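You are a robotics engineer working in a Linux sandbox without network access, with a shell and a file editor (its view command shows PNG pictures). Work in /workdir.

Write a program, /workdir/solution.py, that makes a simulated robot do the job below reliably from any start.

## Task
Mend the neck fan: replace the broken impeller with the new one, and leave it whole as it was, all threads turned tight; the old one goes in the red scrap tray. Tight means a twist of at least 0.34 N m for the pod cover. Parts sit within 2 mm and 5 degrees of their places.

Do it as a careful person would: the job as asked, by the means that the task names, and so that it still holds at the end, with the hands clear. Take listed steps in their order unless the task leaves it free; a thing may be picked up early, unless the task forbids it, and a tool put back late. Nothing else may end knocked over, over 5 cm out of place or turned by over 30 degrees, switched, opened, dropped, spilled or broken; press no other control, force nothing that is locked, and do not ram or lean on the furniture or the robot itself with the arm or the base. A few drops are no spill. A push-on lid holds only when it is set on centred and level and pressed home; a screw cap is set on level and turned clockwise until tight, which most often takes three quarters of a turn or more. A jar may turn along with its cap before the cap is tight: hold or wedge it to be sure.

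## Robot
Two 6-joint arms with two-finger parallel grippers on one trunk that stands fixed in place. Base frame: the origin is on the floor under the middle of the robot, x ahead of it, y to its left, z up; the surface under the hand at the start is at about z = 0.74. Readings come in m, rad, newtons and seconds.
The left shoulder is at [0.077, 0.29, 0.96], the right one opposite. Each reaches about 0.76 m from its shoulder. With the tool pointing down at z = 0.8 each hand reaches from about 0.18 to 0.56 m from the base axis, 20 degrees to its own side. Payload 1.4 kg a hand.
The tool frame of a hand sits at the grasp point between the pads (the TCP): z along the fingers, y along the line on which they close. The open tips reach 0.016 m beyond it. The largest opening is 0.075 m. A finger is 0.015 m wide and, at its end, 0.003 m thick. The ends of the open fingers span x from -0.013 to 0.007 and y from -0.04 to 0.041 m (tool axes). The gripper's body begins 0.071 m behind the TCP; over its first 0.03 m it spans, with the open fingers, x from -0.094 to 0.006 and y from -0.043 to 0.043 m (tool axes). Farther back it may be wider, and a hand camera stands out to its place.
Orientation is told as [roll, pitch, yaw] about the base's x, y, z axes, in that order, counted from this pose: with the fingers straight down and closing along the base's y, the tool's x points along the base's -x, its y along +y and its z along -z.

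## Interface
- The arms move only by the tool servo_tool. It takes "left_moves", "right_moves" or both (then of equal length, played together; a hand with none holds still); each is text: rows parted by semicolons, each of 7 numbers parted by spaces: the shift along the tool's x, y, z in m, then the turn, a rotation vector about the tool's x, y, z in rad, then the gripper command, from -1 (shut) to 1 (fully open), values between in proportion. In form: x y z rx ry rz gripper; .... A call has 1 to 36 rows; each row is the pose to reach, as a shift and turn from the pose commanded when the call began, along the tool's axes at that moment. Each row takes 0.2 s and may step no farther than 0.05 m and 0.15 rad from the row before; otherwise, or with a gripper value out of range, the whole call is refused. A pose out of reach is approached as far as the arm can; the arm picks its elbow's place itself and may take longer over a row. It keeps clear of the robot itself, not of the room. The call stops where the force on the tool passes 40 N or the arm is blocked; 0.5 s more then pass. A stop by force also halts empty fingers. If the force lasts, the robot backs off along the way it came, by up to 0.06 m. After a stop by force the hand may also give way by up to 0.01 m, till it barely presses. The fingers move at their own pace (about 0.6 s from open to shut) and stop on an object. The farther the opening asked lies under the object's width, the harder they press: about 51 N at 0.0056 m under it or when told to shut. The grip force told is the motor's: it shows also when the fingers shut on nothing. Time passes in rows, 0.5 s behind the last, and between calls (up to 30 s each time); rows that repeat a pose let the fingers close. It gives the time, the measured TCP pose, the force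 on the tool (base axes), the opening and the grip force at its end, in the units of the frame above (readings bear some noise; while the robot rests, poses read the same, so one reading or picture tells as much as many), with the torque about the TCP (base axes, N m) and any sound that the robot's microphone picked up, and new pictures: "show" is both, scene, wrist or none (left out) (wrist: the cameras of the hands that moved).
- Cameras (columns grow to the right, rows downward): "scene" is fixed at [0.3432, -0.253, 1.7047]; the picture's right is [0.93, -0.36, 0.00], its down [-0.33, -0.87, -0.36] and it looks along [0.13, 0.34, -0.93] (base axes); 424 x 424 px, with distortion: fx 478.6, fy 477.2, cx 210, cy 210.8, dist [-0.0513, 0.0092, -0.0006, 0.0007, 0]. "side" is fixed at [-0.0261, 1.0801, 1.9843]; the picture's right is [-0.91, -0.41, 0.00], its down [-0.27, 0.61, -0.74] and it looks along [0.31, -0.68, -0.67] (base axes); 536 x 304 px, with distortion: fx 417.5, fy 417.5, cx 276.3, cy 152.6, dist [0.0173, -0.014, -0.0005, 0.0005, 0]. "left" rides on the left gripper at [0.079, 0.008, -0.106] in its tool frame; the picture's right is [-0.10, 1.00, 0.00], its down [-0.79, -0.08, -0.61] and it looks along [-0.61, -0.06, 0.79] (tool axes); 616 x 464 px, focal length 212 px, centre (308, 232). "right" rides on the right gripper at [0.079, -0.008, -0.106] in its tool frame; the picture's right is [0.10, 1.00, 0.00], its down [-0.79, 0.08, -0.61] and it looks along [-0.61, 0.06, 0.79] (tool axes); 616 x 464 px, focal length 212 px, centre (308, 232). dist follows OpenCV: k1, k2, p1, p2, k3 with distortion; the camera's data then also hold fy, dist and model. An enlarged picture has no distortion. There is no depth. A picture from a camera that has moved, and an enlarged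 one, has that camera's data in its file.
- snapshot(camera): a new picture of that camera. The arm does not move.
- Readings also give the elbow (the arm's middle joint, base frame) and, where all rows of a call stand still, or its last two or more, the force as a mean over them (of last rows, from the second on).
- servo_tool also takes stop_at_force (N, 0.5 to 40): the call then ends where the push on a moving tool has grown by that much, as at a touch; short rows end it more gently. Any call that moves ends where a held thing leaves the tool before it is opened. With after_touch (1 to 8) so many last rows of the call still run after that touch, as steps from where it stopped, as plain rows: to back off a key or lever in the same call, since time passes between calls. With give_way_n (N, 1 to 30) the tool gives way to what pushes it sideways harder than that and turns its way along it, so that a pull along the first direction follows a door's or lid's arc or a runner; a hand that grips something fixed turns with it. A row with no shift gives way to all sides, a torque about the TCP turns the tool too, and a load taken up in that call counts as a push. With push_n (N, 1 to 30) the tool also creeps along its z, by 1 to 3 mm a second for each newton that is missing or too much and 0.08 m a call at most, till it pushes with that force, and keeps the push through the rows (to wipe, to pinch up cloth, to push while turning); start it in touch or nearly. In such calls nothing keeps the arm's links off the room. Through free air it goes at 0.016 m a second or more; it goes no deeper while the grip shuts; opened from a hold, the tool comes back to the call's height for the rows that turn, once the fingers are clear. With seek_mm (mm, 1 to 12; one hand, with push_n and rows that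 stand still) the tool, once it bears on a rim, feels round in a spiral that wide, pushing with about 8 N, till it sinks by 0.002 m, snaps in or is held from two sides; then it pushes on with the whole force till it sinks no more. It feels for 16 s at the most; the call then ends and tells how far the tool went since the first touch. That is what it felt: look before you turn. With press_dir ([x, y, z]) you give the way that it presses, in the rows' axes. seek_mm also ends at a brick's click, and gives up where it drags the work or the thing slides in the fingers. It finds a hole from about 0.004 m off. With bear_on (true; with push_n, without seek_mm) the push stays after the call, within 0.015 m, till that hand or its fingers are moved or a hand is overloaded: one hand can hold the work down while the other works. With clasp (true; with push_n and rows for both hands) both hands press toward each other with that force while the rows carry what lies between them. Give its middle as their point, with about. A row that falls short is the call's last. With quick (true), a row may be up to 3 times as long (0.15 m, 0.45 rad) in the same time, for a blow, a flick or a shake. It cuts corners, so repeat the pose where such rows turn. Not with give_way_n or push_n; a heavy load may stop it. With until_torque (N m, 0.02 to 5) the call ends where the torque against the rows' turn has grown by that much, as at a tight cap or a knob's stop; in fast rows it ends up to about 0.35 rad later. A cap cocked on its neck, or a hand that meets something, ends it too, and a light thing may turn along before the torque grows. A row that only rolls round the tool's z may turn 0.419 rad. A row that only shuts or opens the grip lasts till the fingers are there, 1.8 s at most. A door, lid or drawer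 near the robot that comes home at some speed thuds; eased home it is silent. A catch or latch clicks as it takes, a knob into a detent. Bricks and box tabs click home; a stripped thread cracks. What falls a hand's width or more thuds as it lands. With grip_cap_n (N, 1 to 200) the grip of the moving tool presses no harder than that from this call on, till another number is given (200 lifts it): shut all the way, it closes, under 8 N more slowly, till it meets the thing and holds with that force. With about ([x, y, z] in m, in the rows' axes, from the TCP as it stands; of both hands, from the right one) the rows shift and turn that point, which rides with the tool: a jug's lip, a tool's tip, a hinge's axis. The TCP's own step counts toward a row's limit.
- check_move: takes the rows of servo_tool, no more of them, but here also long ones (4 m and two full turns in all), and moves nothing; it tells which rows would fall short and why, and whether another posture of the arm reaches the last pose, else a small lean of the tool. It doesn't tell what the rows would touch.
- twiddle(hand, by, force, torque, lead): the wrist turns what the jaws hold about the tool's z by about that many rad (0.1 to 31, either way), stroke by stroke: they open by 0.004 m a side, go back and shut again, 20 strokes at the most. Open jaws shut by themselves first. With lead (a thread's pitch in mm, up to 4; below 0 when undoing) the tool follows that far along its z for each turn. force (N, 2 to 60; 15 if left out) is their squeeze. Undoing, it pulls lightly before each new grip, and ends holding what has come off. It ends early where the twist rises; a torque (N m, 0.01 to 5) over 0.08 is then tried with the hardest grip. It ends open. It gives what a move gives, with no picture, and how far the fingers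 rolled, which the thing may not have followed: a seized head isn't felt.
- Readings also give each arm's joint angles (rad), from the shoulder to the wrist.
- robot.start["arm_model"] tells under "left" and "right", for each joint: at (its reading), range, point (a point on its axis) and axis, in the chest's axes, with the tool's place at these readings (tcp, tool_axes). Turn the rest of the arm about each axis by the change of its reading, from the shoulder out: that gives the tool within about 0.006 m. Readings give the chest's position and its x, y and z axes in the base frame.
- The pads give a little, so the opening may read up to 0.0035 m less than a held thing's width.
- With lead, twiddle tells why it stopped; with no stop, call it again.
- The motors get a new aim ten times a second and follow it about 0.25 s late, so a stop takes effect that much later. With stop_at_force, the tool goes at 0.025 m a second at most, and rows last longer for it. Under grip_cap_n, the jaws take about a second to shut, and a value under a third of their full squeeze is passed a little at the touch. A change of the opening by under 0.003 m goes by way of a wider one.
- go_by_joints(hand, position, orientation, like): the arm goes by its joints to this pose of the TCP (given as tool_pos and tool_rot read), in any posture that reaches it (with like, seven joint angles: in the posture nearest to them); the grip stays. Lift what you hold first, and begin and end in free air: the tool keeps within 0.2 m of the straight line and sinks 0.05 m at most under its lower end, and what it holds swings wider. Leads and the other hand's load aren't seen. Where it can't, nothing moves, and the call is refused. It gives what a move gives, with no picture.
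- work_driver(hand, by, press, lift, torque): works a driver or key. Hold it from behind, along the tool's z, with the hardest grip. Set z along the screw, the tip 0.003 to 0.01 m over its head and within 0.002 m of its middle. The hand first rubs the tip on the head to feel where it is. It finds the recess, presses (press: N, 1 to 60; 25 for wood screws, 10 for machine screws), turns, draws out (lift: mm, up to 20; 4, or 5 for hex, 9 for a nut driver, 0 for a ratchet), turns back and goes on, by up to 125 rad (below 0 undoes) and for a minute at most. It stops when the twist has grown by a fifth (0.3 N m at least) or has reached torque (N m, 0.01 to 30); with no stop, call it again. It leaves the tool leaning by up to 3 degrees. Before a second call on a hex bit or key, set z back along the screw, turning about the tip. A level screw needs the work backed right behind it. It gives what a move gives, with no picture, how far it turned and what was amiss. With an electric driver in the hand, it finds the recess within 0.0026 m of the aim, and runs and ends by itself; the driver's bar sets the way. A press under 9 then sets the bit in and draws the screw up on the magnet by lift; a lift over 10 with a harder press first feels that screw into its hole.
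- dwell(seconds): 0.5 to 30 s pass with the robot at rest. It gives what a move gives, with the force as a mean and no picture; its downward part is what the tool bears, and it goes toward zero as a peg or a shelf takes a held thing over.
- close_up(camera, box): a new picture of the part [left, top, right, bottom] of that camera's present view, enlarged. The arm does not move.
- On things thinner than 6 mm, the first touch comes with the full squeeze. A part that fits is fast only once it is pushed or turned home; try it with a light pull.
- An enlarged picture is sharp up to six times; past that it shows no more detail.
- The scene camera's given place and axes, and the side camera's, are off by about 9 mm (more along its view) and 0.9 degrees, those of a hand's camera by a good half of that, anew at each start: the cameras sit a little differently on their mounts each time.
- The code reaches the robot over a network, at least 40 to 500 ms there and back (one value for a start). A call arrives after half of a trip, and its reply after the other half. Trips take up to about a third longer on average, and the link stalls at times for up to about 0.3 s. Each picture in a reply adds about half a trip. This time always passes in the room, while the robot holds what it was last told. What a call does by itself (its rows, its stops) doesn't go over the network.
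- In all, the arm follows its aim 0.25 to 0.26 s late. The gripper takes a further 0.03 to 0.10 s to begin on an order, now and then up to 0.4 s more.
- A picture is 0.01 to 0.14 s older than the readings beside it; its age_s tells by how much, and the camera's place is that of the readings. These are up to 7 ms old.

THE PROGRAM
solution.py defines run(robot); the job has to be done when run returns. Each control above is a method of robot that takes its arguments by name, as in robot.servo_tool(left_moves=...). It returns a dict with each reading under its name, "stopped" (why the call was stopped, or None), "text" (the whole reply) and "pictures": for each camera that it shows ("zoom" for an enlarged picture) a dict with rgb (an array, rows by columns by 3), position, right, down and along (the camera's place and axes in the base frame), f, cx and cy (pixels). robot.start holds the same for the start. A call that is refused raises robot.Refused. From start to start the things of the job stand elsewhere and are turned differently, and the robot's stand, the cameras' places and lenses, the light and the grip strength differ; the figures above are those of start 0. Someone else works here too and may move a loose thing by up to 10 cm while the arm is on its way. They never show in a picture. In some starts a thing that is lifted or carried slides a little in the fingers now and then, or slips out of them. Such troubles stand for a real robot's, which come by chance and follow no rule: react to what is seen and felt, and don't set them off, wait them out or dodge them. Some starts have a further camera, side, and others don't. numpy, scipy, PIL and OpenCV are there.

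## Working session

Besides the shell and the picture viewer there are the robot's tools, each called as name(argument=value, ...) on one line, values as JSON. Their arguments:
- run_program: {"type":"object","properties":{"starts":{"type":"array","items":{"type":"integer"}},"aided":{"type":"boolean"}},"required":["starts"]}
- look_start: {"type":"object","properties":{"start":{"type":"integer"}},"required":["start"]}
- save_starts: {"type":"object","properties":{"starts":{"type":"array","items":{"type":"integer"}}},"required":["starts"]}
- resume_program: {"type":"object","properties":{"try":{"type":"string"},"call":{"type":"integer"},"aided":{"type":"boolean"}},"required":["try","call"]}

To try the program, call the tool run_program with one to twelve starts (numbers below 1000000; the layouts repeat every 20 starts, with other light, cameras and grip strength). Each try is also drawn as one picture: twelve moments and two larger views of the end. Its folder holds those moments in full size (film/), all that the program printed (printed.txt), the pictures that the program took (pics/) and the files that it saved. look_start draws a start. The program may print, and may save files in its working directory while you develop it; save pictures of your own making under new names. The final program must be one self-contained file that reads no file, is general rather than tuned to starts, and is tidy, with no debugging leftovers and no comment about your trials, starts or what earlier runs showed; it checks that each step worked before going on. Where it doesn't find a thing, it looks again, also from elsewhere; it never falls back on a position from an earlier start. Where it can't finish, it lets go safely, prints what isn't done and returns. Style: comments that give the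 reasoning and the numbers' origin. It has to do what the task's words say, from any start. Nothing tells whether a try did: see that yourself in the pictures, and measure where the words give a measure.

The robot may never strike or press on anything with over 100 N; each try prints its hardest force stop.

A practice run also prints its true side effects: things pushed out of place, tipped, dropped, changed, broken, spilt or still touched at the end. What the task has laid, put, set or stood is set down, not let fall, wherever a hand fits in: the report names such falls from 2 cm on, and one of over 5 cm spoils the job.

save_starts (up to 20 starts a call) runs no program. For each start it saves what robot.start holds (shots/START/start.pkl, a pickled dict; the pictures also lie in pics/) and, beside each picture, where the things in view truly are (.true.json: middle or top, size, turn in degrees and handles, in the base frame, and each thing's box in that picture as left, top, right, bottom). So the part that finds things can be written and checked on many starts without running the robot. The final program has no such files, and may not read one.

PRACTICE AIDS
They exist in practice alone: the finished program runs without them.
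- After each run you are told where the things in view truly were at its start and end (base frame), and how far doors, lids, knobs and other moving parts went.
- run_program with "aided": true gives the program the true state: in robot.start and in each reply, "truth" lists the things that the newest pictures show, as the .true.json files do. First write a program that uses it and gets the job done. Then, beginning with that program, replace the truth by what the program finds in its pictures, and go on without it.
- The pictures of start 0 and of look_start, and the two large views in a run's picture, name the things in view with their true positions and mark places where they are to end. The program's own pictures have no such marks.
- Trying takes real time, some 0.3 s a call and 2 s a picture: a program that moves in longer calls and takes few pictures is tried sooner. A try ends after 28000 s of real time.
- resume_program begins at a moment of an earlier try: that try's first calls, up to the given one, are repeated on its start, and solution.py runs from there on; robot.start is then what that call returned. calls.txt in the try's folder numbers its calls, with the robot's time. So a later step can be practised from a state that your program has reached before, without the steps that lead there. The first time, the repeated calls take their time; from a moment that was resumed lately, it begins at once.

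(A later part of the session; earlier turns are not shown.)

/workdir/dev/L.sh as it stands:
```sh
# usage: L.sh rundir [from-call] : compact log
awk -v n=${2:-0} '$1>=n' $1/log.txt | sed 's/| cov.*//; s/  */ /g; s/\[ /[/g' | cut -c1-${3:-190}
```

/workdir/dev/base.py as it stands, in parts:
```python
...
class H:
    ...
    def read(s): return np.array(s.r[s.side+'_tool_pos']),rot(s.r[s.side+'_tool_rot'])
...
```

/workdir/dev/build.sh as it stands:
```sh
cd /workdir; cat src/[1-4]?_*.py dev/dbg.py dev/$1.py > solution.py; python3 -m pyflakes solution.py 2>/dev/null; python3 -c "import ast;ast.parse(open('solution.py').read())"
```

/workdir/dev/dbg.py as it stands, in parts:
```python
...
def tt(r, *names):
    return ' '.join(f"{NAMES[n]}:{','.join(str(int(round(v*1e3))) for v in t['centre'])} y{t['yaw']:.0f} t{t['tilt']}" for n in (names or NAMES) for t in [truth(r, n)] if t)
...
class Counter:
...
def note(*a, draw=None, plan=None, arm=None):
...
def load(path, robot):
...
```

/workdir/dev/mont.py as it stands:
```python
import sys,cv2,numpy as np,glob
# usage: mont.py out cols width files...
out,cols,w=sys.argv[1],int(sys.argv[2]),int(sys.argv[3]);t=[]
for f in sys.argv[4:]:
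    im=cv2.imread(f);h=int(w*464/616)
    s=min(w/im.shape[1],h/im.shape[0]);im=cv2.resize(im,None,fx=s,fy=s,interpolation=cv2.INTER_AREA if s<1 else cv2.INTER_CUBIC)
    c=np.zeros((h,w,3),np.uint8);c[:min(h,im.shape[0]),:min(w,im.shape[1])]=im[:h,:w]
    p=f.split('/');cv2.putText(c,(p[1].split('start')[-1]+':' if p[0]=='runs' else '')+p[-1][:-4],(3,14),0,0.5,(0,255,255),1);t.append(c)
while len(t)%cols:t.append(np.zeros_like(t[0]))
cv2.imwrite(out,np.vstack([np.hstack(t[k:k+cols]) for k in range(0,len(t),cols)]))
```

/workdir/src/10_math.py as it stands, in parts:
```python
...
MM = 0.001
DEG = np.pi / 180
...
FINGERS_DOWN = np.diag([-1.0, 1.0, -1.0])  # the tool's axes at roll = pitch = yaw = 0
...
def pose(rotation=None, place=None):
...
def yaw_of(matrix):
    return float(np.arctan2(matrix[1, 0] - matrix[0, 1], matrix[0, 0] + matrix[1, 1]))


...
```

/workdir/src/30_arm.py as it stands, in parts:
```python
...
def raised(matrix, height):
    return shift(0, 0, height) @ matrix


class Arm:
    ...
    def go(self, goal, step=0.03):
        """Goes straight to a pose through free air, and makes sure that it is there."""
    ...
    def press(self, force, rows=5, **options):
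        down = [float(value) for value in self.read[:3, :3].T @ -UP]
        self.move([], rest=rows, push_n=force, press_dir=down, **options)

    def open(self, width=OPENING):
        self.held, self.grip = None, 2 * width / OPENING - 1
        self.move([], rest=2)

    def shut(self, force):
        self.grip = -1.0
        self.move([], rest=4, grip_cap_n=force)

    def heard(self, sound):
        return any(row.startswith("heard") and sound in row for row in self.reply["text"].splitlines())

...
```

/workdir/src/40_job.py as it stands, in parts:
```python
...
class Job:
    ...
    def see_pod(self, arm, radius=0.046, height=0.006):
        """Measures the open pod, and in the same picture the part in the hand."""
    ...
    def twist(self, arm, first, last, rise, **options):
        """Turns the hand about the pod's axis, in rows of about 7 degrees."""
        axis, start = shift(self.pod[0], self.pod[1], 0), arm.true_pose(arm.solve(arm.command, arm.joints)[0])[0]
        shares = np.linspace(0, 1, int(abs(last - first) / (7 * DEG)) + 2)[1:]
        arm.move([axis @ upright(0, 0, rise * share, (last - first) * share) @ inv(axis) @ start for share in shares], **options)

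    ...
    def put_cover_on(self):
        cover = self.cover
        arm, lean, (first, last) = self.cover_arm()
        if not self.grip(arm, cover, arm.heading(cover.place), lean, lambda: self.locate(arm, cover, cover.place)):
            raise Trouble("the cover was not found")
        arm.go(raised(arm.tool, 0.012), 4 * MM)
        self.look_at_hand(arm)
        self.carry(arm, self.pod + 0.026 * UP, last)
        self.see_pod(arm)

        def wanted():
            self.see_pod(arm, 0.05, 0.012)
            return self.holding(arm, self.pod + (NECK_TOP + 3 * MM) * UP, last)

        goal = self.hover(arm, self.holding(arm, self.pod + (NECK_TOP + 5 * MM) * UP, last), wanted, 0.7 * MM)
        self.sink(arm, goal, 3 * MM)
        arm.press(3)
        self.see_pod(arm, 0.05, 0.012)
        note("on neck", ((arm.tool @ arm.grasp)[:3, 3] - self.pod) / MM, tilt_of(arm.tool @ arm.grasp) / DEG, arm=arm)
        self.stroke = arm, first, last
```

run_program(starts=[5,8,12], aided=true)

```text
start 5: the program ran to its end; ended at 273 s after 186 calls; force stops 0; side effects: nf cover is still touched; picture: runs/022_start5/film.png
truly, at the start (base frame, m): new impeller middle [0.319, -0.065, 0.752], turned -59.0 degrees; pod cover middle [0.455, -0.027, 0.78], turned -90.0 degrees; broken impeller middle [0.455, -0.027, 0.768], turned -90.0 degrees; red scrap tray top [0.538, -0.173, 0.744], turned 30.0 degrees; pink fan box middle [0.385, -0.376, 0.778], turned -91.0 degrees; red scrap tray middle [0.538, -0.173, 0.755], turned 30.0 degrees; neck fan body middle [0.522, 0.035, 0.769], turned -90.0 degrees; purple fan box middle [0.385, -0.462, 0.778], turned -90.0 degrees; scent pad middle [0.503, 0.355, 0.745], turned -90.0 degrees; yellow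 key middle [0.363, 0.425, 0.745], turned -90.0 degrees; shipping label middle [0.568, -0.49, 0.815], turned -90.0 degrees; blue cell middle [0.453, 0.423, 0.754], turned -90.0 degrees; white lead box middle [0.398, -0.541, 0.76], turned -89.0 degrees; scent cap middle [0.568, 0.355, 0.745], turned -90.0 degrees; label feeder middle [0.594, -0.49, 0.777], turned -90.0 degrees; white key middle [0.363, 0.48, 0.745], turned -90.0 degrees
truly, at the end (base frame, m): new impeller middle [0.454, -0.027, 0.768], turned -68.0 degrees; retaining knob middle [0.454, -0.027, 0.778], turned -91.0 degrees; pod cover middle [0.454, -0.027, 0.781], turned -42.0 degrees; broken impeller middle [0.539, -0.174, 0.756], turned -113.0 degrees; red scrap tray top [0.538, -0.173, 0.744], turned 30.0 degrees; neck fan body middle [0.522, 0.034, 0.769], turned -91.0 degrees; red scrap tray middle [0.538, -0.173, 0.755], turned 30.0 degrees; blue cell middle [0.453, 0.423, 0.754], turned -90.0 degrees; strap eye middle [0.356, 0.535, 0.749], turned -90.0 degrees; scent pad middle [0.503, 0.355, 0.745], turned -90.0 degrees; key board middle [0.453, 0.512, 0.758], turned -90.0 degrees; pink fan box middle [0.385, -0.376, 0.778], turned -91.0 degrees; leaflet middle [0.802, -0.121, 0.873], turned -82.0 degrees; scent cap middle [0.568, 0.355, 0.745], turned -90.0 degrees; purple fan box middle [0.385, -0.462, 0.778], turned -90.0 degrees
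truly, parts that move: fan carton left bottom flap turns from 90 (shut) to 0 (open) degrees: 0 at the start, 0 to 0 on the way, 0 at the end; fan carton front bottom flap turns from 90 (shut) to 0 (open) degrees: 0 at the start, 0 to 0 on the way, 0 at the end
put_cover_on the pod could not be made out

start 8: the program ran to its end; ended at 41 s after 24 calls; force stops 0; side effects: none; picture: runs/022_start8/film.png
truly, at the start (base frame, m): new impeller middle [0.379, 0.002, 0.752], turned 75.0 degrees; pod cover middle [0.405, 0.123, 0.78], turned -90.0 degrees; broken impeller middle [0.405, 0.123, 0.768], turned -90.0 degrees; red scrap tray top [0.508, -0.022, 0.744], turned -98.0 degrees; pink fan box middle [0.335, -0.226, 0.778], turned -91.0 degrees; neck fan body middle [0.472, 0.185, 0.769], turned -90.0 degrees; purple fan box middle [0.335, -0.312, 0.778], turned -90.0 degrees; red scrap tray middle [0.508, -0.022, 0.755], turned -98.0 degrees; white lead box middle [0.348, -0.391, 0.76], turned -89.0 degrees; scent pad middle [0.453, 0.505, 0.745], turned -90.0 degrees; shipping label middle [0.518, -0.34, 0.815], turned -90.0 degrees; scent cap middle [0.518, 0.505, 0.745], turned -90.0 degrees; yellow key middle [0.313, 0.575, 0.745], turned -90.0 degrees; blue cell middle [0.403, 0.573, 0.754], turned -90.0 degrees; label feeder middle [0.544, -0.34, 0.777], turned -90.0 degrees
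truly, at the end (base frame, m): new impeller middle [0.379, 0.002, 0.752], turned 75.0 degrees; retaining knob middle [0.405, 0.123, 0.778], turned -90.0 degrees; pod cover middle [0.405, 0.123, 0.78], turned -90.0 degrees; broken impeller middle [0.405, 0.123, 0.768], turned -90.0 degrees; red scrap tray top [0.508, -0.022, 0.744], turned -98.0 degrees; neck fan body middle [0.472, 0.185, 0.769], turned -90.0 degrees; red scrap tray middle [0.508, -0.022, 0.755], turned -98.0 degrees; yellow key middle [0.313, 0.575, 0.745], turned -90.0 degrees; scent pad middle [0.453, 0.505, 0.745], turned -90.0 degrees; blue cell middle [0.403, 0.573, 0.754], turned -90.0 degrees; white key middle [0.313, 0.63, 0.745], turned -90.0 degrees; scent cap middle [0.518, 0.505, 0.745], turned -90.0 degrees; pink fan box middle [0.335, -0.226, 0.778], turned -91.0 degrees; key board middle [0.403, 0.662, 0.758], turned -90.0 degrees; strap eye middle [0.305, 0.685, 0.749], turned -90.0 degrees; leaflet middle [0.733, 0.051, 0.873], turned -102.0 degrees
truly, parts that move: fan carton left bottom flap turns from 90 (shut) to 0 (open) degrees: 0 at the start, 0 to 0 on the way, 0 at the end; fan carton front bottom flap turns from 90 (shut) to 0 (open) degrees: 0 at the start, 0 to 0 on the way, 0 at the end; fan carton left wall turns from 90 (shut) to 0 (open) degrees: 2 at the start, 2 to 2 on the way, 2 at the end; fan carton left top flap turns from 90 (shut) to 0 (open) degrees: 0 at the start, 0 to 0 on the way, 0 at the end; fan carton front top flap turns from 90 (shut) to 0 (open) degrees: 0 at the start, 0 to 0 on the way, 0 at the end
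get_ready the NG tag was not found

start 12: the program ran to its end; ended at 39 s after 24 calls; force stops 0; side effects: none; picture: runs/022_start12/film.png
truly, at the start (base frame, m): new impeller middle [0.392, 0.124, 0.752], turned 127.0 degrees; pod cover middle [0.505, 0.073, 0.78], turned -90.0 degrees; broken impeller middle [0.505, 0.073, 0.768], turned -90.0 degrees; red scrap tray top [0.587, -0.11, 0.744], turned -36.0 degrees; pink fan box middle [0.435, -0.276, 0.778], turned -91.0 degrees; neck fan body middle [0.572, 0.135, 0.769], turned -90.0 degrees; purple fan box middle [0.435, -0.362, 0.778], turned -90.0 degrees; red scrap tray middle [0.587, -0.11, 0.755], turned -36.0 degrees; scent pad middle [0.553, 0.455, 0.745], turned -90.0 degrees; yellow key middle [0.413, 0.525, 0.745], turned -90.0 degrees; white lead box middle [0.448, -0.441, 0.76], turned -89.0 degrees; blue cell middle [0.503, 0.523, 0.754], turned -90.0 degrees; scent cap middle [0.618, 0.455, 0.745], turned -90.0 degrees; shipping label middle [0.618, -0.39, 0.815], turned -90.0 degrees
truly, at the end (base frame, m): new impeller middle [0.392, 0.124, 0.752], turned 127.0 degrees; retaining knob middle [0.505, 0.073, 0.778], turned -90.0 degrees; pod cover middle [0.505, 0.073, 0.78], turned -90.0 degrees; broken impeller middle [0.505, 0.073, 0.768], turned -90.0 degrees; red scrap tray top [0.587, -0.11, 0.744], turned -36.0 degrees; neck fan body middle [0.572, 0.135, 0.769], turned -90.0 degrees; yellow key middle [0.413, 0.525, 0.745], turned -90.0 degrees; red scrap tray middle [0.587, -0.11, 0.755], turned -36.0 degrees; white key middle [0.413, 0.58, 0.745], turned -90.0 degrees; blue cell middle [0.503, 0.523, 0.754], turned -90.0 degrees; strap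 eye middle [0.406, 0.635, 0.749], turned -90.0 degrees; scent pad middle [0.553, 0.455, 0.745], turned -90.0 degrees; pink fan box middle [0.435, -0.276, 0.778], turned -91.0 degrees; key board middle [0.503, 0.612, 0.758], turned -90.0 degrees; leaflet middle [0.827, 0.025, 0.873], turned -85.0 degrees; scent cap middle [0.618, 0.455, 0.745], turned -90.0 degrees
truly, parts that move: fan carton left bottom flap turns from 90 (shut) to 0 (open) degrees: 0 at the start, 0 to 0 on the way, 0 at the end; fan carton front bottom flap turns from 90 (shut) to 0 (open) degrees: 0 at the start, 0 to 0 on the way, 0 at the end; fan carton left wall turns from 90 (shut) to 0 (open) degrees: 2 at the start, 2 to 2 on the way, 2 at the end
get_ready the NG tag was not found
```

```bash
cd /workdir; sh dev/L.sh runs/022_start5 | grep -E "round|down|onto|press|seat|shut|!"; sh dev/L.sh runs/022_start5 160; for s in 8 12; do sh dev/L.sh runs/022_start$s; done; D=runs/022_start5/d;  python3 dev/mont.py v/a.png 3 500 $(ls $D/*_pod.jpg | tail -3) runs/022_start8/d/024_sight.jpg runs/022_start8/d/022_sight.jpg runs/022_start12/d/024_sight.jpg
```

```text
38 t57 down [1.08 -0.13 1.79] [-0.8 -0.2 2.4]
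39 t57 round [0.75 0.81 1.98]
40 t60 shut 0.0586 | F [-0.8 0.8 1.8] Mz 0.04 w 0.0586 tcp [435.75 -24.1 794.35] cmd-read [-1.46 -0.02 -1.29]
78 t130 down [0.32 1.01 1.57] [0.6 -0.4 1.4]
79 t130 round [0.13 1.45 1.75]
80 t131 shut 0.0116 | F [0.9 0. 4.1] Mz 0.0 w 0.0116 tcp [437.67 -23.65 798.85] cmd-read [-0.08 -1.18 -1.23]
83 t140 ! heard: pop
100 t167 down [1.04 -0.61 0.77] [0.5 0.5 2.1]
101 t167 round [0.87 0.36 0.72]
102 t170 shut 0.039 | F [-3.2 -2.9 0.5] Mz 0.0 w 0.039 tcp [438.04 -24.77 788.85] cmd-read [-0.55 -0.24 0.55]
117 t193 down [-0.03 -0.42 -0.97] [0.1 -0.3 1.8]
118 t193 round [-0.27 -0.27 -0.97]
119 t196 shut 0.0386 | F [-0.5 -0.4 2.8] Mz -0.02 w 0.0386 tcp [300.55 -63.13 772.49] cmd-read [-0.24 -0.32 1.19]
131 t208 onto [0.1 0.19 -4.4 ] | F [-0.9 0.9 0.8] Mz -0.03 w 0.0386 tcp [437.5 -24.55 801.49] cmd-read [0.26 0.09 0.16]
135 t213 new seat [-0.6 -0.17 -11.58] 0.2644 0.9 | F [0.6 0.9 -1.9] Mz 0.0 w 0.0502 tcp [440.21 -23.62 806.14] cmd-read [-0.58 0.24 2.14] 
146 t227 down [-1.05 -0.7 -0.33] [-0.4 -0.7 1.2]
147 t227 round [-1.16 -0.21 -0.45]
148 t228 shut 0.0118 | F [-1.3 -1.2 0.6] Mz 0.0 w 0.0118 tcp [361.14 -37.73 769.8 ] cmd-read [0.22 -0.55 0.59]
162 t242 onto [-0.54 0.08 -3.76] | F [-1.5 -1.1 1.4] Mz -0.02 w 0.0118 tcp [434.43 -25.33 799.23] cmd-read [0.12 -0.47 0.47]
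163 t244 ! heard: snap
163 t244 press 5 [-0.39 -0.11 -1.45] | F [-3.7 -2.4 6.1] Mz 0.02 w 0.0118 tcp [434.53 -25.45 795.54] cmd-read [0. 0. 0.]
166 t248 knob seat [-1.01 -0.71 2.42] 6.9159 0.5349 | F [1.1 0.3 -2.2] Mz -0.03 w 0.0176 tcp [435.07 -24.92 809.95] cmd-read [0. -0. 0.] 
173 t258 down [0.63 -1.34 0.59] [-1. 0.1 2.3]
174 t258 round [0.66 -0.44 0.89]
175 t261 shut 0.0583 | F [-0.8 -0.3 2.5] Mz 0.01 w 0.0583 tcp [383.93 -123.64 764.62] cmd-read [-0.51 -0.15 0.4 ]
160 t241 grasp knob [-0.14 1.05] [0.31 -0.02 -0.37] 0.95
160 t241 pod [437.14 -23.05 766.82] [0.14 -0.29] [43, 28, 26, 42, 16, 15] 0.91 
160 t241 hover [-0.02 -0.69 -0.13]
162 t242 grasp knob [-0.27 -1.9 ] [-0.66 -0.03 0.73] 0.79
162 t242 pod [437.32 -23.33 767.07] [0.12 -0.27] [43, 27, 24, 40, 18, 13] 0.87 
162 t242 onto [-0.54 0.08 -3.76] | F [-1.5 -1.1 1.4] Mz -0.02 w 0.0118 tcp [434.43 -25.33 799.23] cmd-read [0.12 -0.47 0.47]
163 t244 ! heard: snap
163 t244 press 5 [-0.39 -0.11 -1.45] | F [-3.7 -2.4 6.1] Mz 0.02 w 0.0118 tcp [434.53 -25.45 795.54] cmd-read [0. 0. 0.]
166 t248 pod [437.74 -22.75 768.02] [0.12 -0.45] [42, 29, 24, 43, 20, 14] 0.86 
166 t248 knob seat [-1.01 -0.71 2.42] 6.9159 0.5349 | F [1.1 0.3 -2.2] Mz -0.03 w 0.0176 tcp [435.07 -24.92 809.95] cmd-read [0. -0. 0.] 
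166 t248 CHECKPOINT c5
168 t252 locate cover [386.7 -121.85 739.51] 0.83 
170 t254 locate cover [386.58 -121.57 739.55] 0.81 
170 t254 hover [0.62 0.2 -0.98]
172 t255 locate cover [386.46 -121.08 739.64] 0.84 
172 t255 hover [-0.29 0.58 0.21]
173 t258 down [0.63 -1.34 0.59] [-1. 0.1 2.3]
174 t258 locate cover [386.49 -122.22 739.29] 0.85 
174 t258 round [0.66 -0.44 0.89]
175 t261 shut 0.0583 | F [-0.8 -0.3 2.5] Mz 0.01 w 0.0583 tcp [383.93 -123.64 764.62] cmd-read [-0.51 -0.15 0.4 ]
177 t262 grasp cover [-0.15 0.01] [0.47 -0.02 -0.14] 0.8
179 t266 grasp cover [0.19 -1.76] [1.2 0.04 -2.5 ] 0.77
179 t266 pod [436.68 -22.05 766.88] [0.29 -0.13] [37, 26, 19, 32, 15, 16] 0.77 
181 t268 grasp cover [0.02 -0.02] [0.04 0.04 -0.03] 0.78
181 t268 pod [436.81 -22.18 767.28] [0.12 -0.15] [0, 22, 20, 31, 15, 15] 0.79 
181 t268 hover [0.82 -0.55 -2.67]
183 t270 grasp cover [0.05 0.02] [0.02 0.02 -0.02] 0.78
183 t270 pod [436.71 -22.71 767.42] [0.12 -0.17] [0, 0, 12, 30, 16, 15] 0.75 
183 t270 hover [-0.48 -0.4 0.84]
186 t273 grasp cover [-0.07 -0.09] [0.07 -0.02 -0.03] 0.78
186 t273 pod [437.77 -31.2 767.93] [-0. -0.45] [0, 2, 2, 7, 4, 8] 0.2 
3 t7 board 0.8935 [0.41 0.19] 0.0
6 t11 mount left [72] [-0.25 0.05 -0.16] [5.38 5.36 3.11]
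7 t11 sight left [50, 35, 10, 35, 34] [2.4 -5.06 2.08] [-0.74 0.23 -3.46]
9 t15 sight left [50, 32, 7, 17, 32] [-0.12 0.09 0.13] [0.96 -1.51 -1.7 ]
11 t18 sight left [50, 20, 1, 25, 24] [0.06 0.01 0.18] [0.34 -0.58 0.07]
13 t21 sight left [49, 31, 2, 12, 30] [-0.17 -0.02 -0.16] [-0.28 1.26 -0.24]
17 t30 mount right [67] [-0.35 0.39 0.02] [2.19 4.96 -1.1 ]
18 t30 sight right [48, 2, 7, 43, 20] [4.94 1.27 -2.47] [-4.81 -18.53 10.14]
20 t35 sight right [49, 1, 13, 46, 25] [-0.41 0.67 0.44] [-2.68 2.23 0.22]
22 t38 sight right [50, 3, 6, 46, 19] [-0.03 0.26 -0.32] [0.55 1.84 0.08]
24 t41 sight right [50, 2, 12, 46, 27] [-0.08 0.08 0.02] [0.64 0.34 0.5 ]
24 t41 tag [np.float32(0.029784929), np.float32(0.0)]
3 t6 board 0.8796 [0.51 0.13] 0.0
6 t11 mount left [70] [-0.06 0.24 0.04] [-5.31 3.62 4.52]
7 t11 sight left [50, 36, 8, 32, 27] [-0.9 1.96 -2.77] [-4.06 -5.56 2.09]
9 t15 sight left [50, 35, 6, 4, 29] [0.29 0.12 0.3 ] [0.8 -0.8 0.16]
11 t18 sight left [50, 26, 6, 18, 23] [0.04 -0.08 0.11] [-0.61 -0.37 -0.09]
13 t20 sight left [50, 30, 6, 13, 32] [-0.02 0.02 -0.04] [-0.8 1.68 0.21]
17 t30 mount right [69] [-0.18 0.17 -0.31] [-1.67 1.81 5.78]
18 t30 sight right [49, 5, 6, 35, 26] [-1.66 0.14 1.82] [3.59 -6.99 -2.66]
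20 t34 sight right [50, 2, 12, 49, 26] [0.1 -0.28 -0.01] [-0.93 -3.57 -0.63]
22 t36 sight right [50, 3, 6, 29, 17] [0.01 0.21 -0.05] [-0.28 -0.4 0.66]
24 t39 sight right [50, 3, 10, 45, 25] [-0.11 -0.06 -0.2 ] [0.58 2.02 -0.33]
24 t39 tag [np.float32(0.02384023), np.float32(0.0)]
```

View /workdir/v/a.png

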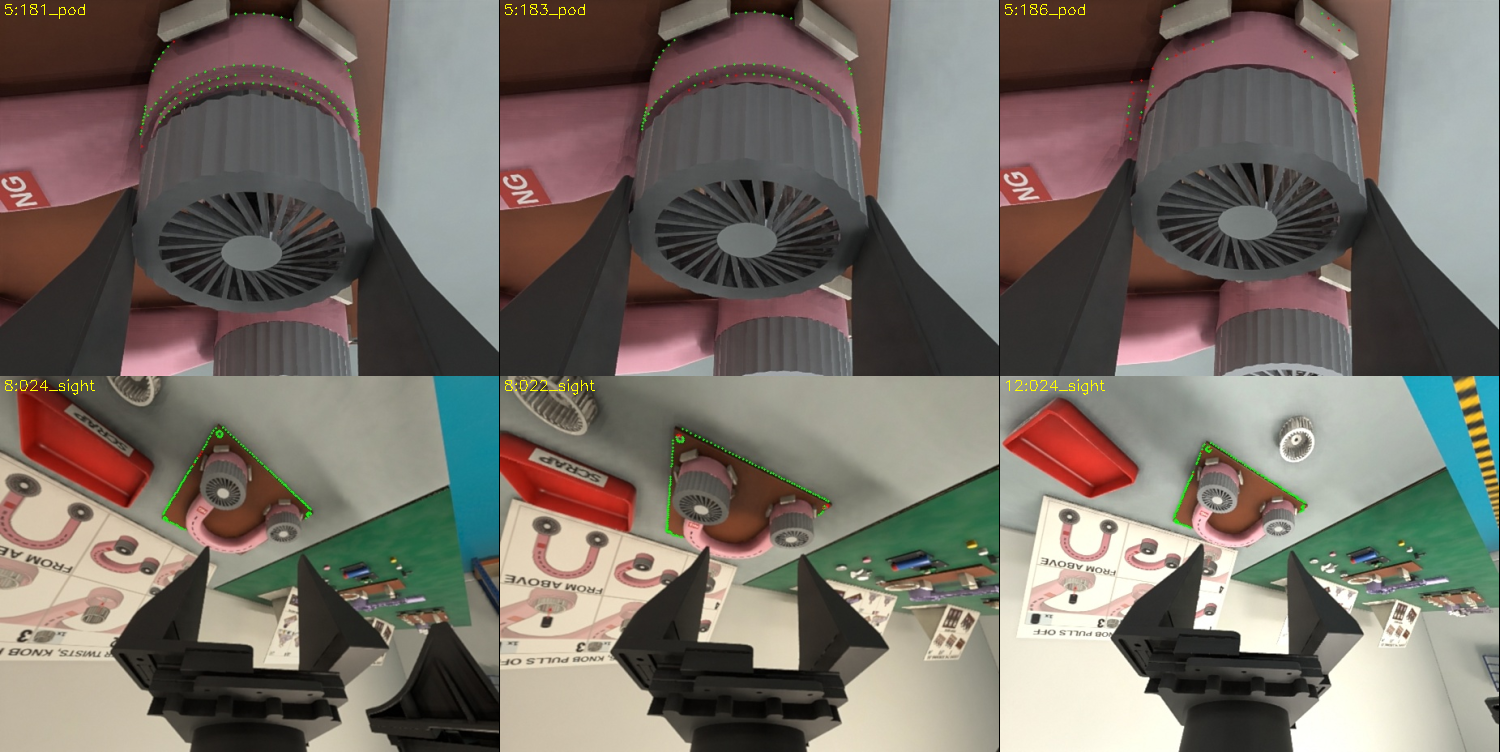

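```bash
cd /workdir; python3 - <<'E'
s=open('src/40_job.py').read()
s=s.replace('''        arm.press(3)
        self.see_pod(arm, 0.05, 0.012)
''','''        arm.press(3)
''')
open('src/40_job.py','w').write(s)
E
cat > dev/r2.py <<'E'
def run(robot):
    job = load('/workdir/runs/022_start5/c5.pkl', Counter(robot))
    job.put_cover_on()
    arm, first, last = job.stroke
    cover = job.cover
    def state(tag):
        r = job.robot.snapshot(camera='scene'); note(tag, tt(r, 'pod cover', 'neck fan body'), arm=arm)
    state('start')
    for n in range(6):
        yaw = last
        for k in range(8):
            job.twist(arm, yaw, yaw - 10 * DEG, -0.08 * MM, free=False); yaw -= 10 * DEG
            note('tw', n, k, arm=arm) if k % 4 != 3 and abs(arm.twist) < .3 else state('tw')
            if abs(arm.twist) > 1.6 or arm.heard('crack'): break
        else:
            grasp = arm.grasp; arm.open(); state('open'); job.twist(arm, first, last, 0); arm.shut(cover.force); arm.held, arm.grasp = cover, grasp
            continue
        break
    arm.open(); state('end'); arm.go(raised(arm.tool, .03))
E
sh dev/build.sh r2
```

```text
(no output)
```

resume_program(try="022_start5", call=166, aided=true)

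```text
start 5: the program crashed; ended at 303 s after 49 calls; force stops 0; side effects: nf cover is still touched; picture: runs/023_start5/film.png
truly, at the start (base frame, m): new impeller middle [0.319, -0.065, 0.752], turned -59.0 degrees; pod cover middle [0.455, -0.027, 0.78], turned -90.0 degrees; broken impeller middle [0.455, -0.027, 0.768], turned -90.0 degrees; red scrap tray top [0.538, -0.173, 0.744], turned 30.0 degrees; pink fan box middle [0.385, -0.376, 0.778], turned -91.0 degrees; red scrap tray middle [0.538, -0.173, 0.755], turned 30.0 degrees; neck fan body middle [0.522, 0.035, 0.769], turned -90.0 degrees; purple fan box middle [0.385, -0.462, 0.778], turned -90.0 degrees; scent pad middle [0.503, 0.355, 0.745], turned -90.0 degrees; yellow key middle [0.363, 0.425, 0.745], turned -90.0 degrees; shipping label middle [0.568, -0.49, 0.815], turned -90.0 degrees; blue cell middle [0.453, 0.423, 0.754], turned -90.0 degrees; white lead box middle [0.398, -0.541, 0.76], turned -89.0 degrees; scent cap middle [0.568, 0.355, 0.745], turned -90.0 degrees; label feeder middle [0.594, -0.49, 0.777], turned -90.0 degrees; white key middle [0.363, 0.48, 0.745], turned -90.0 degrees
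truly, at the end (base frame, m): new impeller middle [0.453, -0.027, 0.768], turned -69.0 degrees; retaining knob middle [0.454, -0.027, 0.778], turned -88.0 degrees; pod cover middle [0.454, -0.027, 0.78], turned 63.0 degrees; broken impeller middle [0.539, -0.175, 0.756], turned -109.0 degrees; red scrap tray top [0.538, -0.173, 0.744], turned 30.0 degrees; neck fan body middle [0.52, 0.035, 0.769], turned -90.0 degrees; red scrap tray middle [0.538, -0.173, 0.755], turned 30.0 degrees; yellow key middle [0.363, 0.425, 0.745], turned -90.0 degrees; white key middle [0.363, 0.48, 0.745], turned -90.0 degrees; blue cell middle [0.453, 0.423, 0.754], turned -90.0 degrees; strap eye middle [0.356, 0.535, 0.749], turned -90.0 degrees; scent pad middle [0.503, 0.355, 0.745], turned -90.0 degrees; key board middle [0.453, 0.512, 0.758], turned -90.0 degrees; leaflet middle [0.802, -0.121, 0.873], turned -82.0 degrees; scent cap middle [0.568, 0.355, 0.745], turned -90.0 degrees; pink fan box middle [0.385, -0.376, 0.778], turned -91.0 degrees
truly, parts that move: fan carton left bottom flap turns from 90 (shut) to 0 (open) degrees: 0 at the start, 0 to 0 on the way, 0 at the end; fan carton front bottom flap turns from 90 (shut) to 0 (open) degrees: 0 at the start, 0 to 0 on the way, 0 at the end
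Traceback (most recent call last):
  File "solution.py", line 1356, in run
    job.twist(arm, yaw, yaw - 10 * DEG, -0.08 * MM, free=False); yaw -= 10 * DEG
    ~~~~~~~~~^^^^^^^^^^^^^^^^^^^^^^^^^^^^^^^^^^^^^^^^^^^^^^^^^^
  File "solution.py", line 1158, in twist
    arm.move([axis @ upright(0, 0, rise * share, (last - first) * share) @ inv(axis) @ start for share in shares], **options)
    ~~~~~~~~^^^^^^^^^^^^^^^^^^^^^^^^^^^^^^^^^^^^^^^^^^^^^^^^^^^^^^^^^^^^^^^^^^^^^^^^^^^^^^^^^^^^^^^^^^^^^^^^^^^^^^^^^^^^^^^^^
  File "solution.py", line 687, in move
    raise Slipped(self)
<run_path>.Slipped: the cover slipped out of the fingers
```

```bash
cd /workdir; sh dev/L.sh runs/023_start5 181; tail -5 runs/023_start5/calls.txt
```

```text
181 t267 grasp cover [0.01 0.09] [-0.06 0. -0. ] 0.77
181 t267 pod [439.37 -22.44 767.2 ] [0.16 -0.13] [11, 21, 19, 30, 18, 16] 0.77 
181 t267 hover [0.35 -1.04 -3.4 ]
183 t269 grasp cover [0.01 0.01] [-0.05 -0.01 0.04] 0.75
183 t269 pod [439.25 -22.3 767.09] [0.22 -0.06] [0, 0, 17, 32, 18, 14] 0.79 
183 t269 hover [-0.83 -0.19 -0.17]
185 t271 grasp cover [0.02 0.01] [0.01 0.01 -0.01] 0.74
185 t271 pod [439.09 -22.35 767.35] [0.2 -0.14] [0, 0, 8, 30, 18, 12] 0.78 
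185 t271 hover [0.41 0.19 1.17]
187 t274 on neck [-0.06 -1.44 0.27] 0.3013 | F [-2. -0.8 6.5] Mz 0.08 w 0.0584 tcp [438.26 -26.94 795.07] cmd-read [0. 0. 0.]
188 t274 start cov:457,-27,781 y156 t0 body:522,37,769 y-89 t0 | F [-2. -0.8 6.5] Mz 0.08 w 0.0584 tcp [438.26 -26.94 795.07] cmd-read [0. 0. 0.]
189 t275 tw 0 0 | F [4.9 2.3 7.1] Mz 0.06 w 0.0584 tcp [437.73 -26.61 795.18] cmd-read [-0.25 -0.12 -0.22]
190 t276 tw 0 1 | F [3.6 2.9 6.2] Mz 0.09 w 0.0584 tcp [437.29 -26.59 795.2 ] cmd-read [-0.57 0.23 -0.31]
191 t278 tw 0 2 | F [4.4 1.9 7.7] Mz 0.11 w 0.0584 tcp [436.61 -26.04 794.76] cmd-read [-0.54 0.15 0.03]
193 t279 tw cov:457,-27,780 y117 t0 body:522,36,769 y-89 t0 | F [0.2 0. 5.9] Mz 0.06 w 0.0584 tcp [436.12 -25.33 795. ] cmd-read [-0.62 0.02 -0.29]
194 t280 tw 0 4 | F [-0.6 -1.3 4.9] Mz 0.09 w 0.0584 tcp [435.93 -25.05 794.87] cmd-read [-0.9 0.42 -0.28]
195 t281 tw 0 5 | F [-3.7 -4.4 3.4] Mz 0.07 w 0.0584 tcp [435.38 -24.24 794.3 ] cmd-read [-0.66 0.33 0.17]
196 t282 tw 0 6 | F [-4.5 -5.2 3.2] Mz 0.14 w 0.0584 tcp [435.37 -23.65 794.7 ] cmd-read [-0.88 0.52 -0.24]
198 t284 tw cov:456,-27,780 y78 t0 body:523,35,769 y-90 t0 | F [-7. -6.5 4.5] Mz 0.28 w 0.0584 tcp [435.15 -23.37 794.23] cmd-read [-0.76 1.07 0.19]
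200 t285 open cov:456,-27,780 y78 t0 body:523,34,769 y-90 t0 | F [-2.4 -0.7 1.3] Mz 0.04 w 0.0748 tcp [434.1 -22.91 792.5 ] cmd-read [0.34 0.57 1.89]
204 t292 tw cov:455,-27,780 y70 t0 body:523,33,769 y-91 t0 | F [5.1 3. 3.3] Mz 0.34 w 0.0588 tcp [437.81 -26.93 791.93] cmd-read [1.97 0.08 1.04]
206 t293 tw cov:454,-27,780 y61 t0 body:522,33,769 y-92 t0 | F [2.6 2. 1. ] Mz 0.37 w 0.0588 tcp [437.16 -27.16 792.18] cmd-read [1.8 0.23 0.81]
208 t294 tw cov:454,-27,780 y60 t0 body:522,33,769 y-92 t0 | F [3.5 0.2 0.5] Mz 0.93 w 0.0584 tcp [438.08 -23.81 792.34] cmd-read [0.12 -3.04 0.31]
210 t296 tw cov:454,-27,780 y60 t0 body:522,33,769 y-92 t0 | F [6.2 3. -1.3] Mz 0.69 w 0.0579 tcp [442.7 -21.36 792.83] cmd-read [-5.24 -5.13 -0.66]
212 t298 tw cov:454,-27,780 y60 t0 body:522,33,770 y-92 t0 | F [5. 2.2 -0.6] Mz 0.39 w 0.0565 tcp [446.99 -17.72 793.24] cmd-read [-10.17 -8.35 -1.49]
213 t299 tw 1 5 | F [-1. -3.5 -3. ] Mz 0.23 w 0.0526 tcp [451. -17.82 794.93] cmd-read [-14.83 -7.71 -3.39]
214 t301 tw 1 6 | F [0.7 -5.9 1. ] Mz 0.06 w 0.0319 tcp [460.03 -20. 798.34] cmd-read [-24.39 -4.83 -7.14]
215 t303 ! stopped in row 3 (right hand): the held thing left the tool; the commanded pose is now the measured one
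211 297.5 s servo_tool
212 297.6 s snapshot
213 299.4 s servo_tool
214 301.1 s servo_tool
215 302.8 s servo_tool
```

```bash
cd /workdir; cat > dev/r2.py <<'E'
def run(robot):
    job = load('/workdir/runs/022_start5/c5.pkl', Counter(robot))
    job.cover.force = 45
    job.put_cover_on()
    arm, first, last = job.stroke
    cover = job.cover
    def state(tag):
        r = job.robot.snapshot(camera='scene'); note(tag, tt(r, 'pod cover', 'neck fan body'), 'Mz', arm.twist, 'yaw', round(yaw_of(arm.tool @ pose(FINGERS_DOWN)) / DEG, 1), arm.force)
    def regrip(d):
        grasp = arm.grasp; arm.open(); job.twist(arm, 0, d, 0); arm.shut(cover.force); arm.held, arm.grasp = cover, grasp
    def creep(d, n, stop):
        for k in range(n):
            job.twist(arm, 0, d * DEG, 0, free=False); state('tw')
            if abs(arm.twist) > stop: break
    state('start')
    job.twist(arm, 0, -60 * DEG, -.6 * MM, free=False); state('60')
    regrip(45 * DEG); state('regrip')
    creep(-4, 16, 0.62)
    regrip(0); state('regrip')
    creep(3, 14, 0.9)
    regrip(0); state('regrip')
    job.twist(arm, 0, -50 * DEG, 0, free=False, until_torque=0.5); state('until')
    arm.open(); state('end'); arm.go(raised(arm.tool, .03))
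E
sh dev/build.sh r2
```

```text
(no output)
```

resume_program(try="022_start5", call=166, aided=true)

```text
start 5: the program ran to its end; ended at 326 s after 91 calls; force stops 0; side effects: none; picture: runs/024_start5/film.png
truly, at the start (base frame, m): new impeller middle [0.319, -0.065, 0.752], turned -59.0 degrees; pod cover middle [0.455, -0.027, 0.78], turned -90.0 degrees; broken impeller middle [0.455, -0.027, 0.768], turned -90.0 degrees; red scrap tray top [0.538, -0.173, 0.744], turned 30.0 degrees; pink fan box middle [0.385, -0.376, 0.778], turned -91.0 degrees; red scrap tray middle [0.538, -0.173, 0.755], turned 30.0 degrees; neck fan body middle [0.522, 0.035, 0.769], turned -90.0 degrees; purple fan box middle [0.385, -0.462, 0.778], turned -90.0 degrees; scent pad middle [0.503, 0.355, 0.745], turned -90.0 degrees; yellow key middle [0.363, 0.425, 0.745], turned -90.0 degrees; shipping label middle [0.568, -0.49, 0.815], turned -90.0 degrees; blue cell middle [0.453, 0.423, 0.754], turned -90.0 degrees; white lead box middle [0.398, -0.541, 0.76], turned -89.0 degrees; scent cap middle [0.568, 0.355, 0.745], turned -90.0 degrees; label feeder middle [0.594, -0.49, 0.777], turned -90.0 degrees; white key middle [0.363, 0.48, 0.745], turned -90.0 degrees
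truly, at the end (base frame, m): new impeller middle [0.454, -0.027, 0.768], turned -71.0 degrees; retaining knob middle [0.454, -0.027, 0.778], turned -90.0 degrees; pod cover middle [0.454, -0.027, 0.78], turned 61.0 degrees; broken impeller middle [0.539, -0.175, 0.756], turned -109.0 degrees; red scrap tray top [0.538, -0.173, 0.744], turned 30.0 degrees; neck fan body middle [0.522, 0.033, 0.769], turned -91.0 degrees; red scrap tray middle [0.538, -0.173, 0.755], turned 30.0 degrees; yellow key middle [0.363, 0.425, 0.745], turned -90.0 degrees; white key middle [0.363, 0.48, 0.745], turned -90.0 degrees; blue cell middle [0.453, 0.423, 0.754], turned -90.0 degrees; strap eye middle [0.356, 0.535, 0.749], turned -90.0 degrees; scent pad middle [0.503, 0.355, 0.745], turned -90.0 degrees; key board middle [0.453, 0.512, 0.758], turned -90.0 degrees; leaflet middle [0.802, -0.121, 0.873], turned -82.0 degrees; pink fan box middle [0.385, -0.376, 0.778], turned -91.0 degrees; scent cap middle [0.568, 0.355, 0.745], turned -90.0 degrees
```

```bash
cd /workdir; sh dev/L.sh runs/024_start5 181 | grep -v -E "grasp|pod \[|hover"
```

```text
187 t274 on neck [0.16 -1.26 0.03] 0.1346 | F [-1.3 -1.5 6.2] Mz -0.01 w 0.0584 tcp [438.69 -26.44 796.77] cmd-read [0. 0. 0.]
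188 t274 start cov:457,-27,781 y157 t0 body:522,37,769 y-89 t0 Mz -0.01 yaw 76.1 [-1.3 -1.5 6.2]
190 t276 60 cov:457,-27,780 y97 t0 body:522,36,769 y-89 t0 Mz 0.12 yaw 16.7 [-3. -3.7 5.1]
194 t282 regrip cov:456,-27,780 y97 t0 body:522,36,769 y-89 t0 Mz -0.04 yaw 60.7 [-1.6 -0.1 1. ]
196 t283 tw cov:456,-27,780 y94 t0 body:522,36,769 y-89 t0 Mz 0.06 yaw 57.6 [5.6 3.7 2.5]
198 t284 tw cov:456,-27,780 y90 t0 body:522,36,769 y-89 t0 Mz 0.12 yaw 53.6 [0.7 0.6 1.4]
200 t285 tw cov:456,-27,780 y86 t0 body:522,35,769 y-90 t0 Mz 0.15 yaw 49.9 [4.6 3. 0.7]
202 t286 tw cov:455,-27,780 y82 t0 body:523,34,769 y-91 t0 Mz 0.15 yaw 46.2 [6. 3.8 1.8]
204 t288 tw cov:455,-27,780 y79 t0 body:523,34,769 y-91 t0 Mz 0.2 yaw 42.6 [5.7 2.9 1.5]
206 t289 tw cov:454,-27,780 y75 t0 body:523,33,769 y-92 t0 Mz 0.27 yaw 38.6 [-3.1 -3.6 -0.9]
208 t290 tw cov:454,-27,780 y71 t0 body:522,33,769 y-92 t0 Mz 0.29 yaw 35.1 [-0.5 -1.9 0.7]
210 t291 tw cov:454,-27,780 y68 t0 body:522,33,769 y-92 t0 Mz 0.39 yaw 31.3 [-2.1 -2.1 0.3]
212 t292 tw cov:454,-27,780 y64 t0 body:522,33,769 y-92 t0 Mz 0.39 yaw 27.5 [-2.2 -3.7 -0.1]
214 t293 tw cov:454,-27,780 y61 t0 body:522,33,769 y-92 t0 Mz 0.57 yaw 24.2 [-5.3 -5.2 -0.7]
216 t295 tw cov:454,-27,780 y61 t0 body:522,33,769 y-92 t0 Mz 0.95 yaw 22.8 [-4.5 -5.7 -0.4]
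220 t299 regrip cov:454,-27,780 y61 t0 body:522,33,769 y-92 t0 Mz 0.0 yaw 17.1 [-2.3 -2.8 0.2]
222 t300 tw cov:454,-28,780 y63 t0 body:521,35,769 y-90 t0 Mz -0.14 yaw 19.0 [2.2 1.9 -0.3]
224 t302 tw cov:457,-27,780 y64 t0 body:522,37,769 y-88 t0 Mz -0.36 yaw 20.8 [-4.8 -2.8 0.7]
226 t303 tw cov:457,-27,780 y67 t0 body:522,37,769 y-88 t0 Mz -0.41 yaw 23.3 [1.5 2. -0.4]
228 t304 tw cov:457,-27,780 y70 t0 body:522,37,769 y-88 t0 Mz -0.42 yaw 26.4 [-4.6 -3.2 1.1]
230 t305 tw cov:457,-27,780 y73 t0 body:522,37,769 y-88 t0 Mz -0.39 yaw 29.8 [-1.2 -0.5 0. ]
232 t306 tw cov:457,-27,780 y76 t0 body:522,37,769 y-88 t0 Mz -0.35 yaw 32.8 [-3.5 -1.9 -0.8]
234 t307 tw cov:457,-27,780 y79 t0 body:522,37,769 y-88 t0 Mz -0.28 yaw 35.9 [-4.1 -2.3 0.5]
236 t309 tw cov:457,-27,780 y83 t0 body:522,37,769 y-88 t0 Mz -0.24 yaw 39.4 [-5.1 -3.7 -0.2]
238 t310 tw cov:457,-27,780 y86 t0 body:522,37,769 y-88 t0 Mz -0.21 yaw 42.6 [-5.6 -2.7 0.3]
240 t311 tw cov:457,-27,780 y89 t0 body:522,37,769 y-88 t0 Mz -0.16 yaw 45.7 [-1.4 -1.7 -0.3]
242 t312 tw cov:456,-27,780 y92 t0 body:522,36,769 y-89 t0 Mz -0.12 yaw 49.0 [-5.2 -4.1 0.4]
244 t313 tw cov:456,-27,780 y96 t0 body:522,36,769 y-89 t0 Mz -0.14 yaw 52.2 [-6. -4.5 0.4]
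246 t314 tw cov:456,-27,780 y99 t0 body:522,36,769 y-89 t0 Mz -0.15 yaw 55.2 [-6.2 -4.2 0.5]
248 t316 tw cov:457,-27,780 y101 t0 body:522,36,769 y-89 t0 Mz -0.09 yaw 58.0 [-3.6 -2.1 0.8]
252 t320 regrip cov:456,-27,780 y101 t0 body:522,36,769 y-89 t0 Mz 0.02 yaw 58.8 [3. 1.5 0.6]
253 t323 ! stopped in row 8 (right hand): the torque grew by the amount asked; the commanded pose is now the measured one
254 t323 until cov:454,-27,781 y61 t0 body:522,34,769 y-91 t0 Mz 0.1 yaw 18.7 [-2.7 -2.5 0.3]
256 t324 end cov:454,-27,780 y61 t0 body:522,33,769 y-91 t0 Mz 0.08 yaw 18.5 [-0.3 0.2 -0.5]
```

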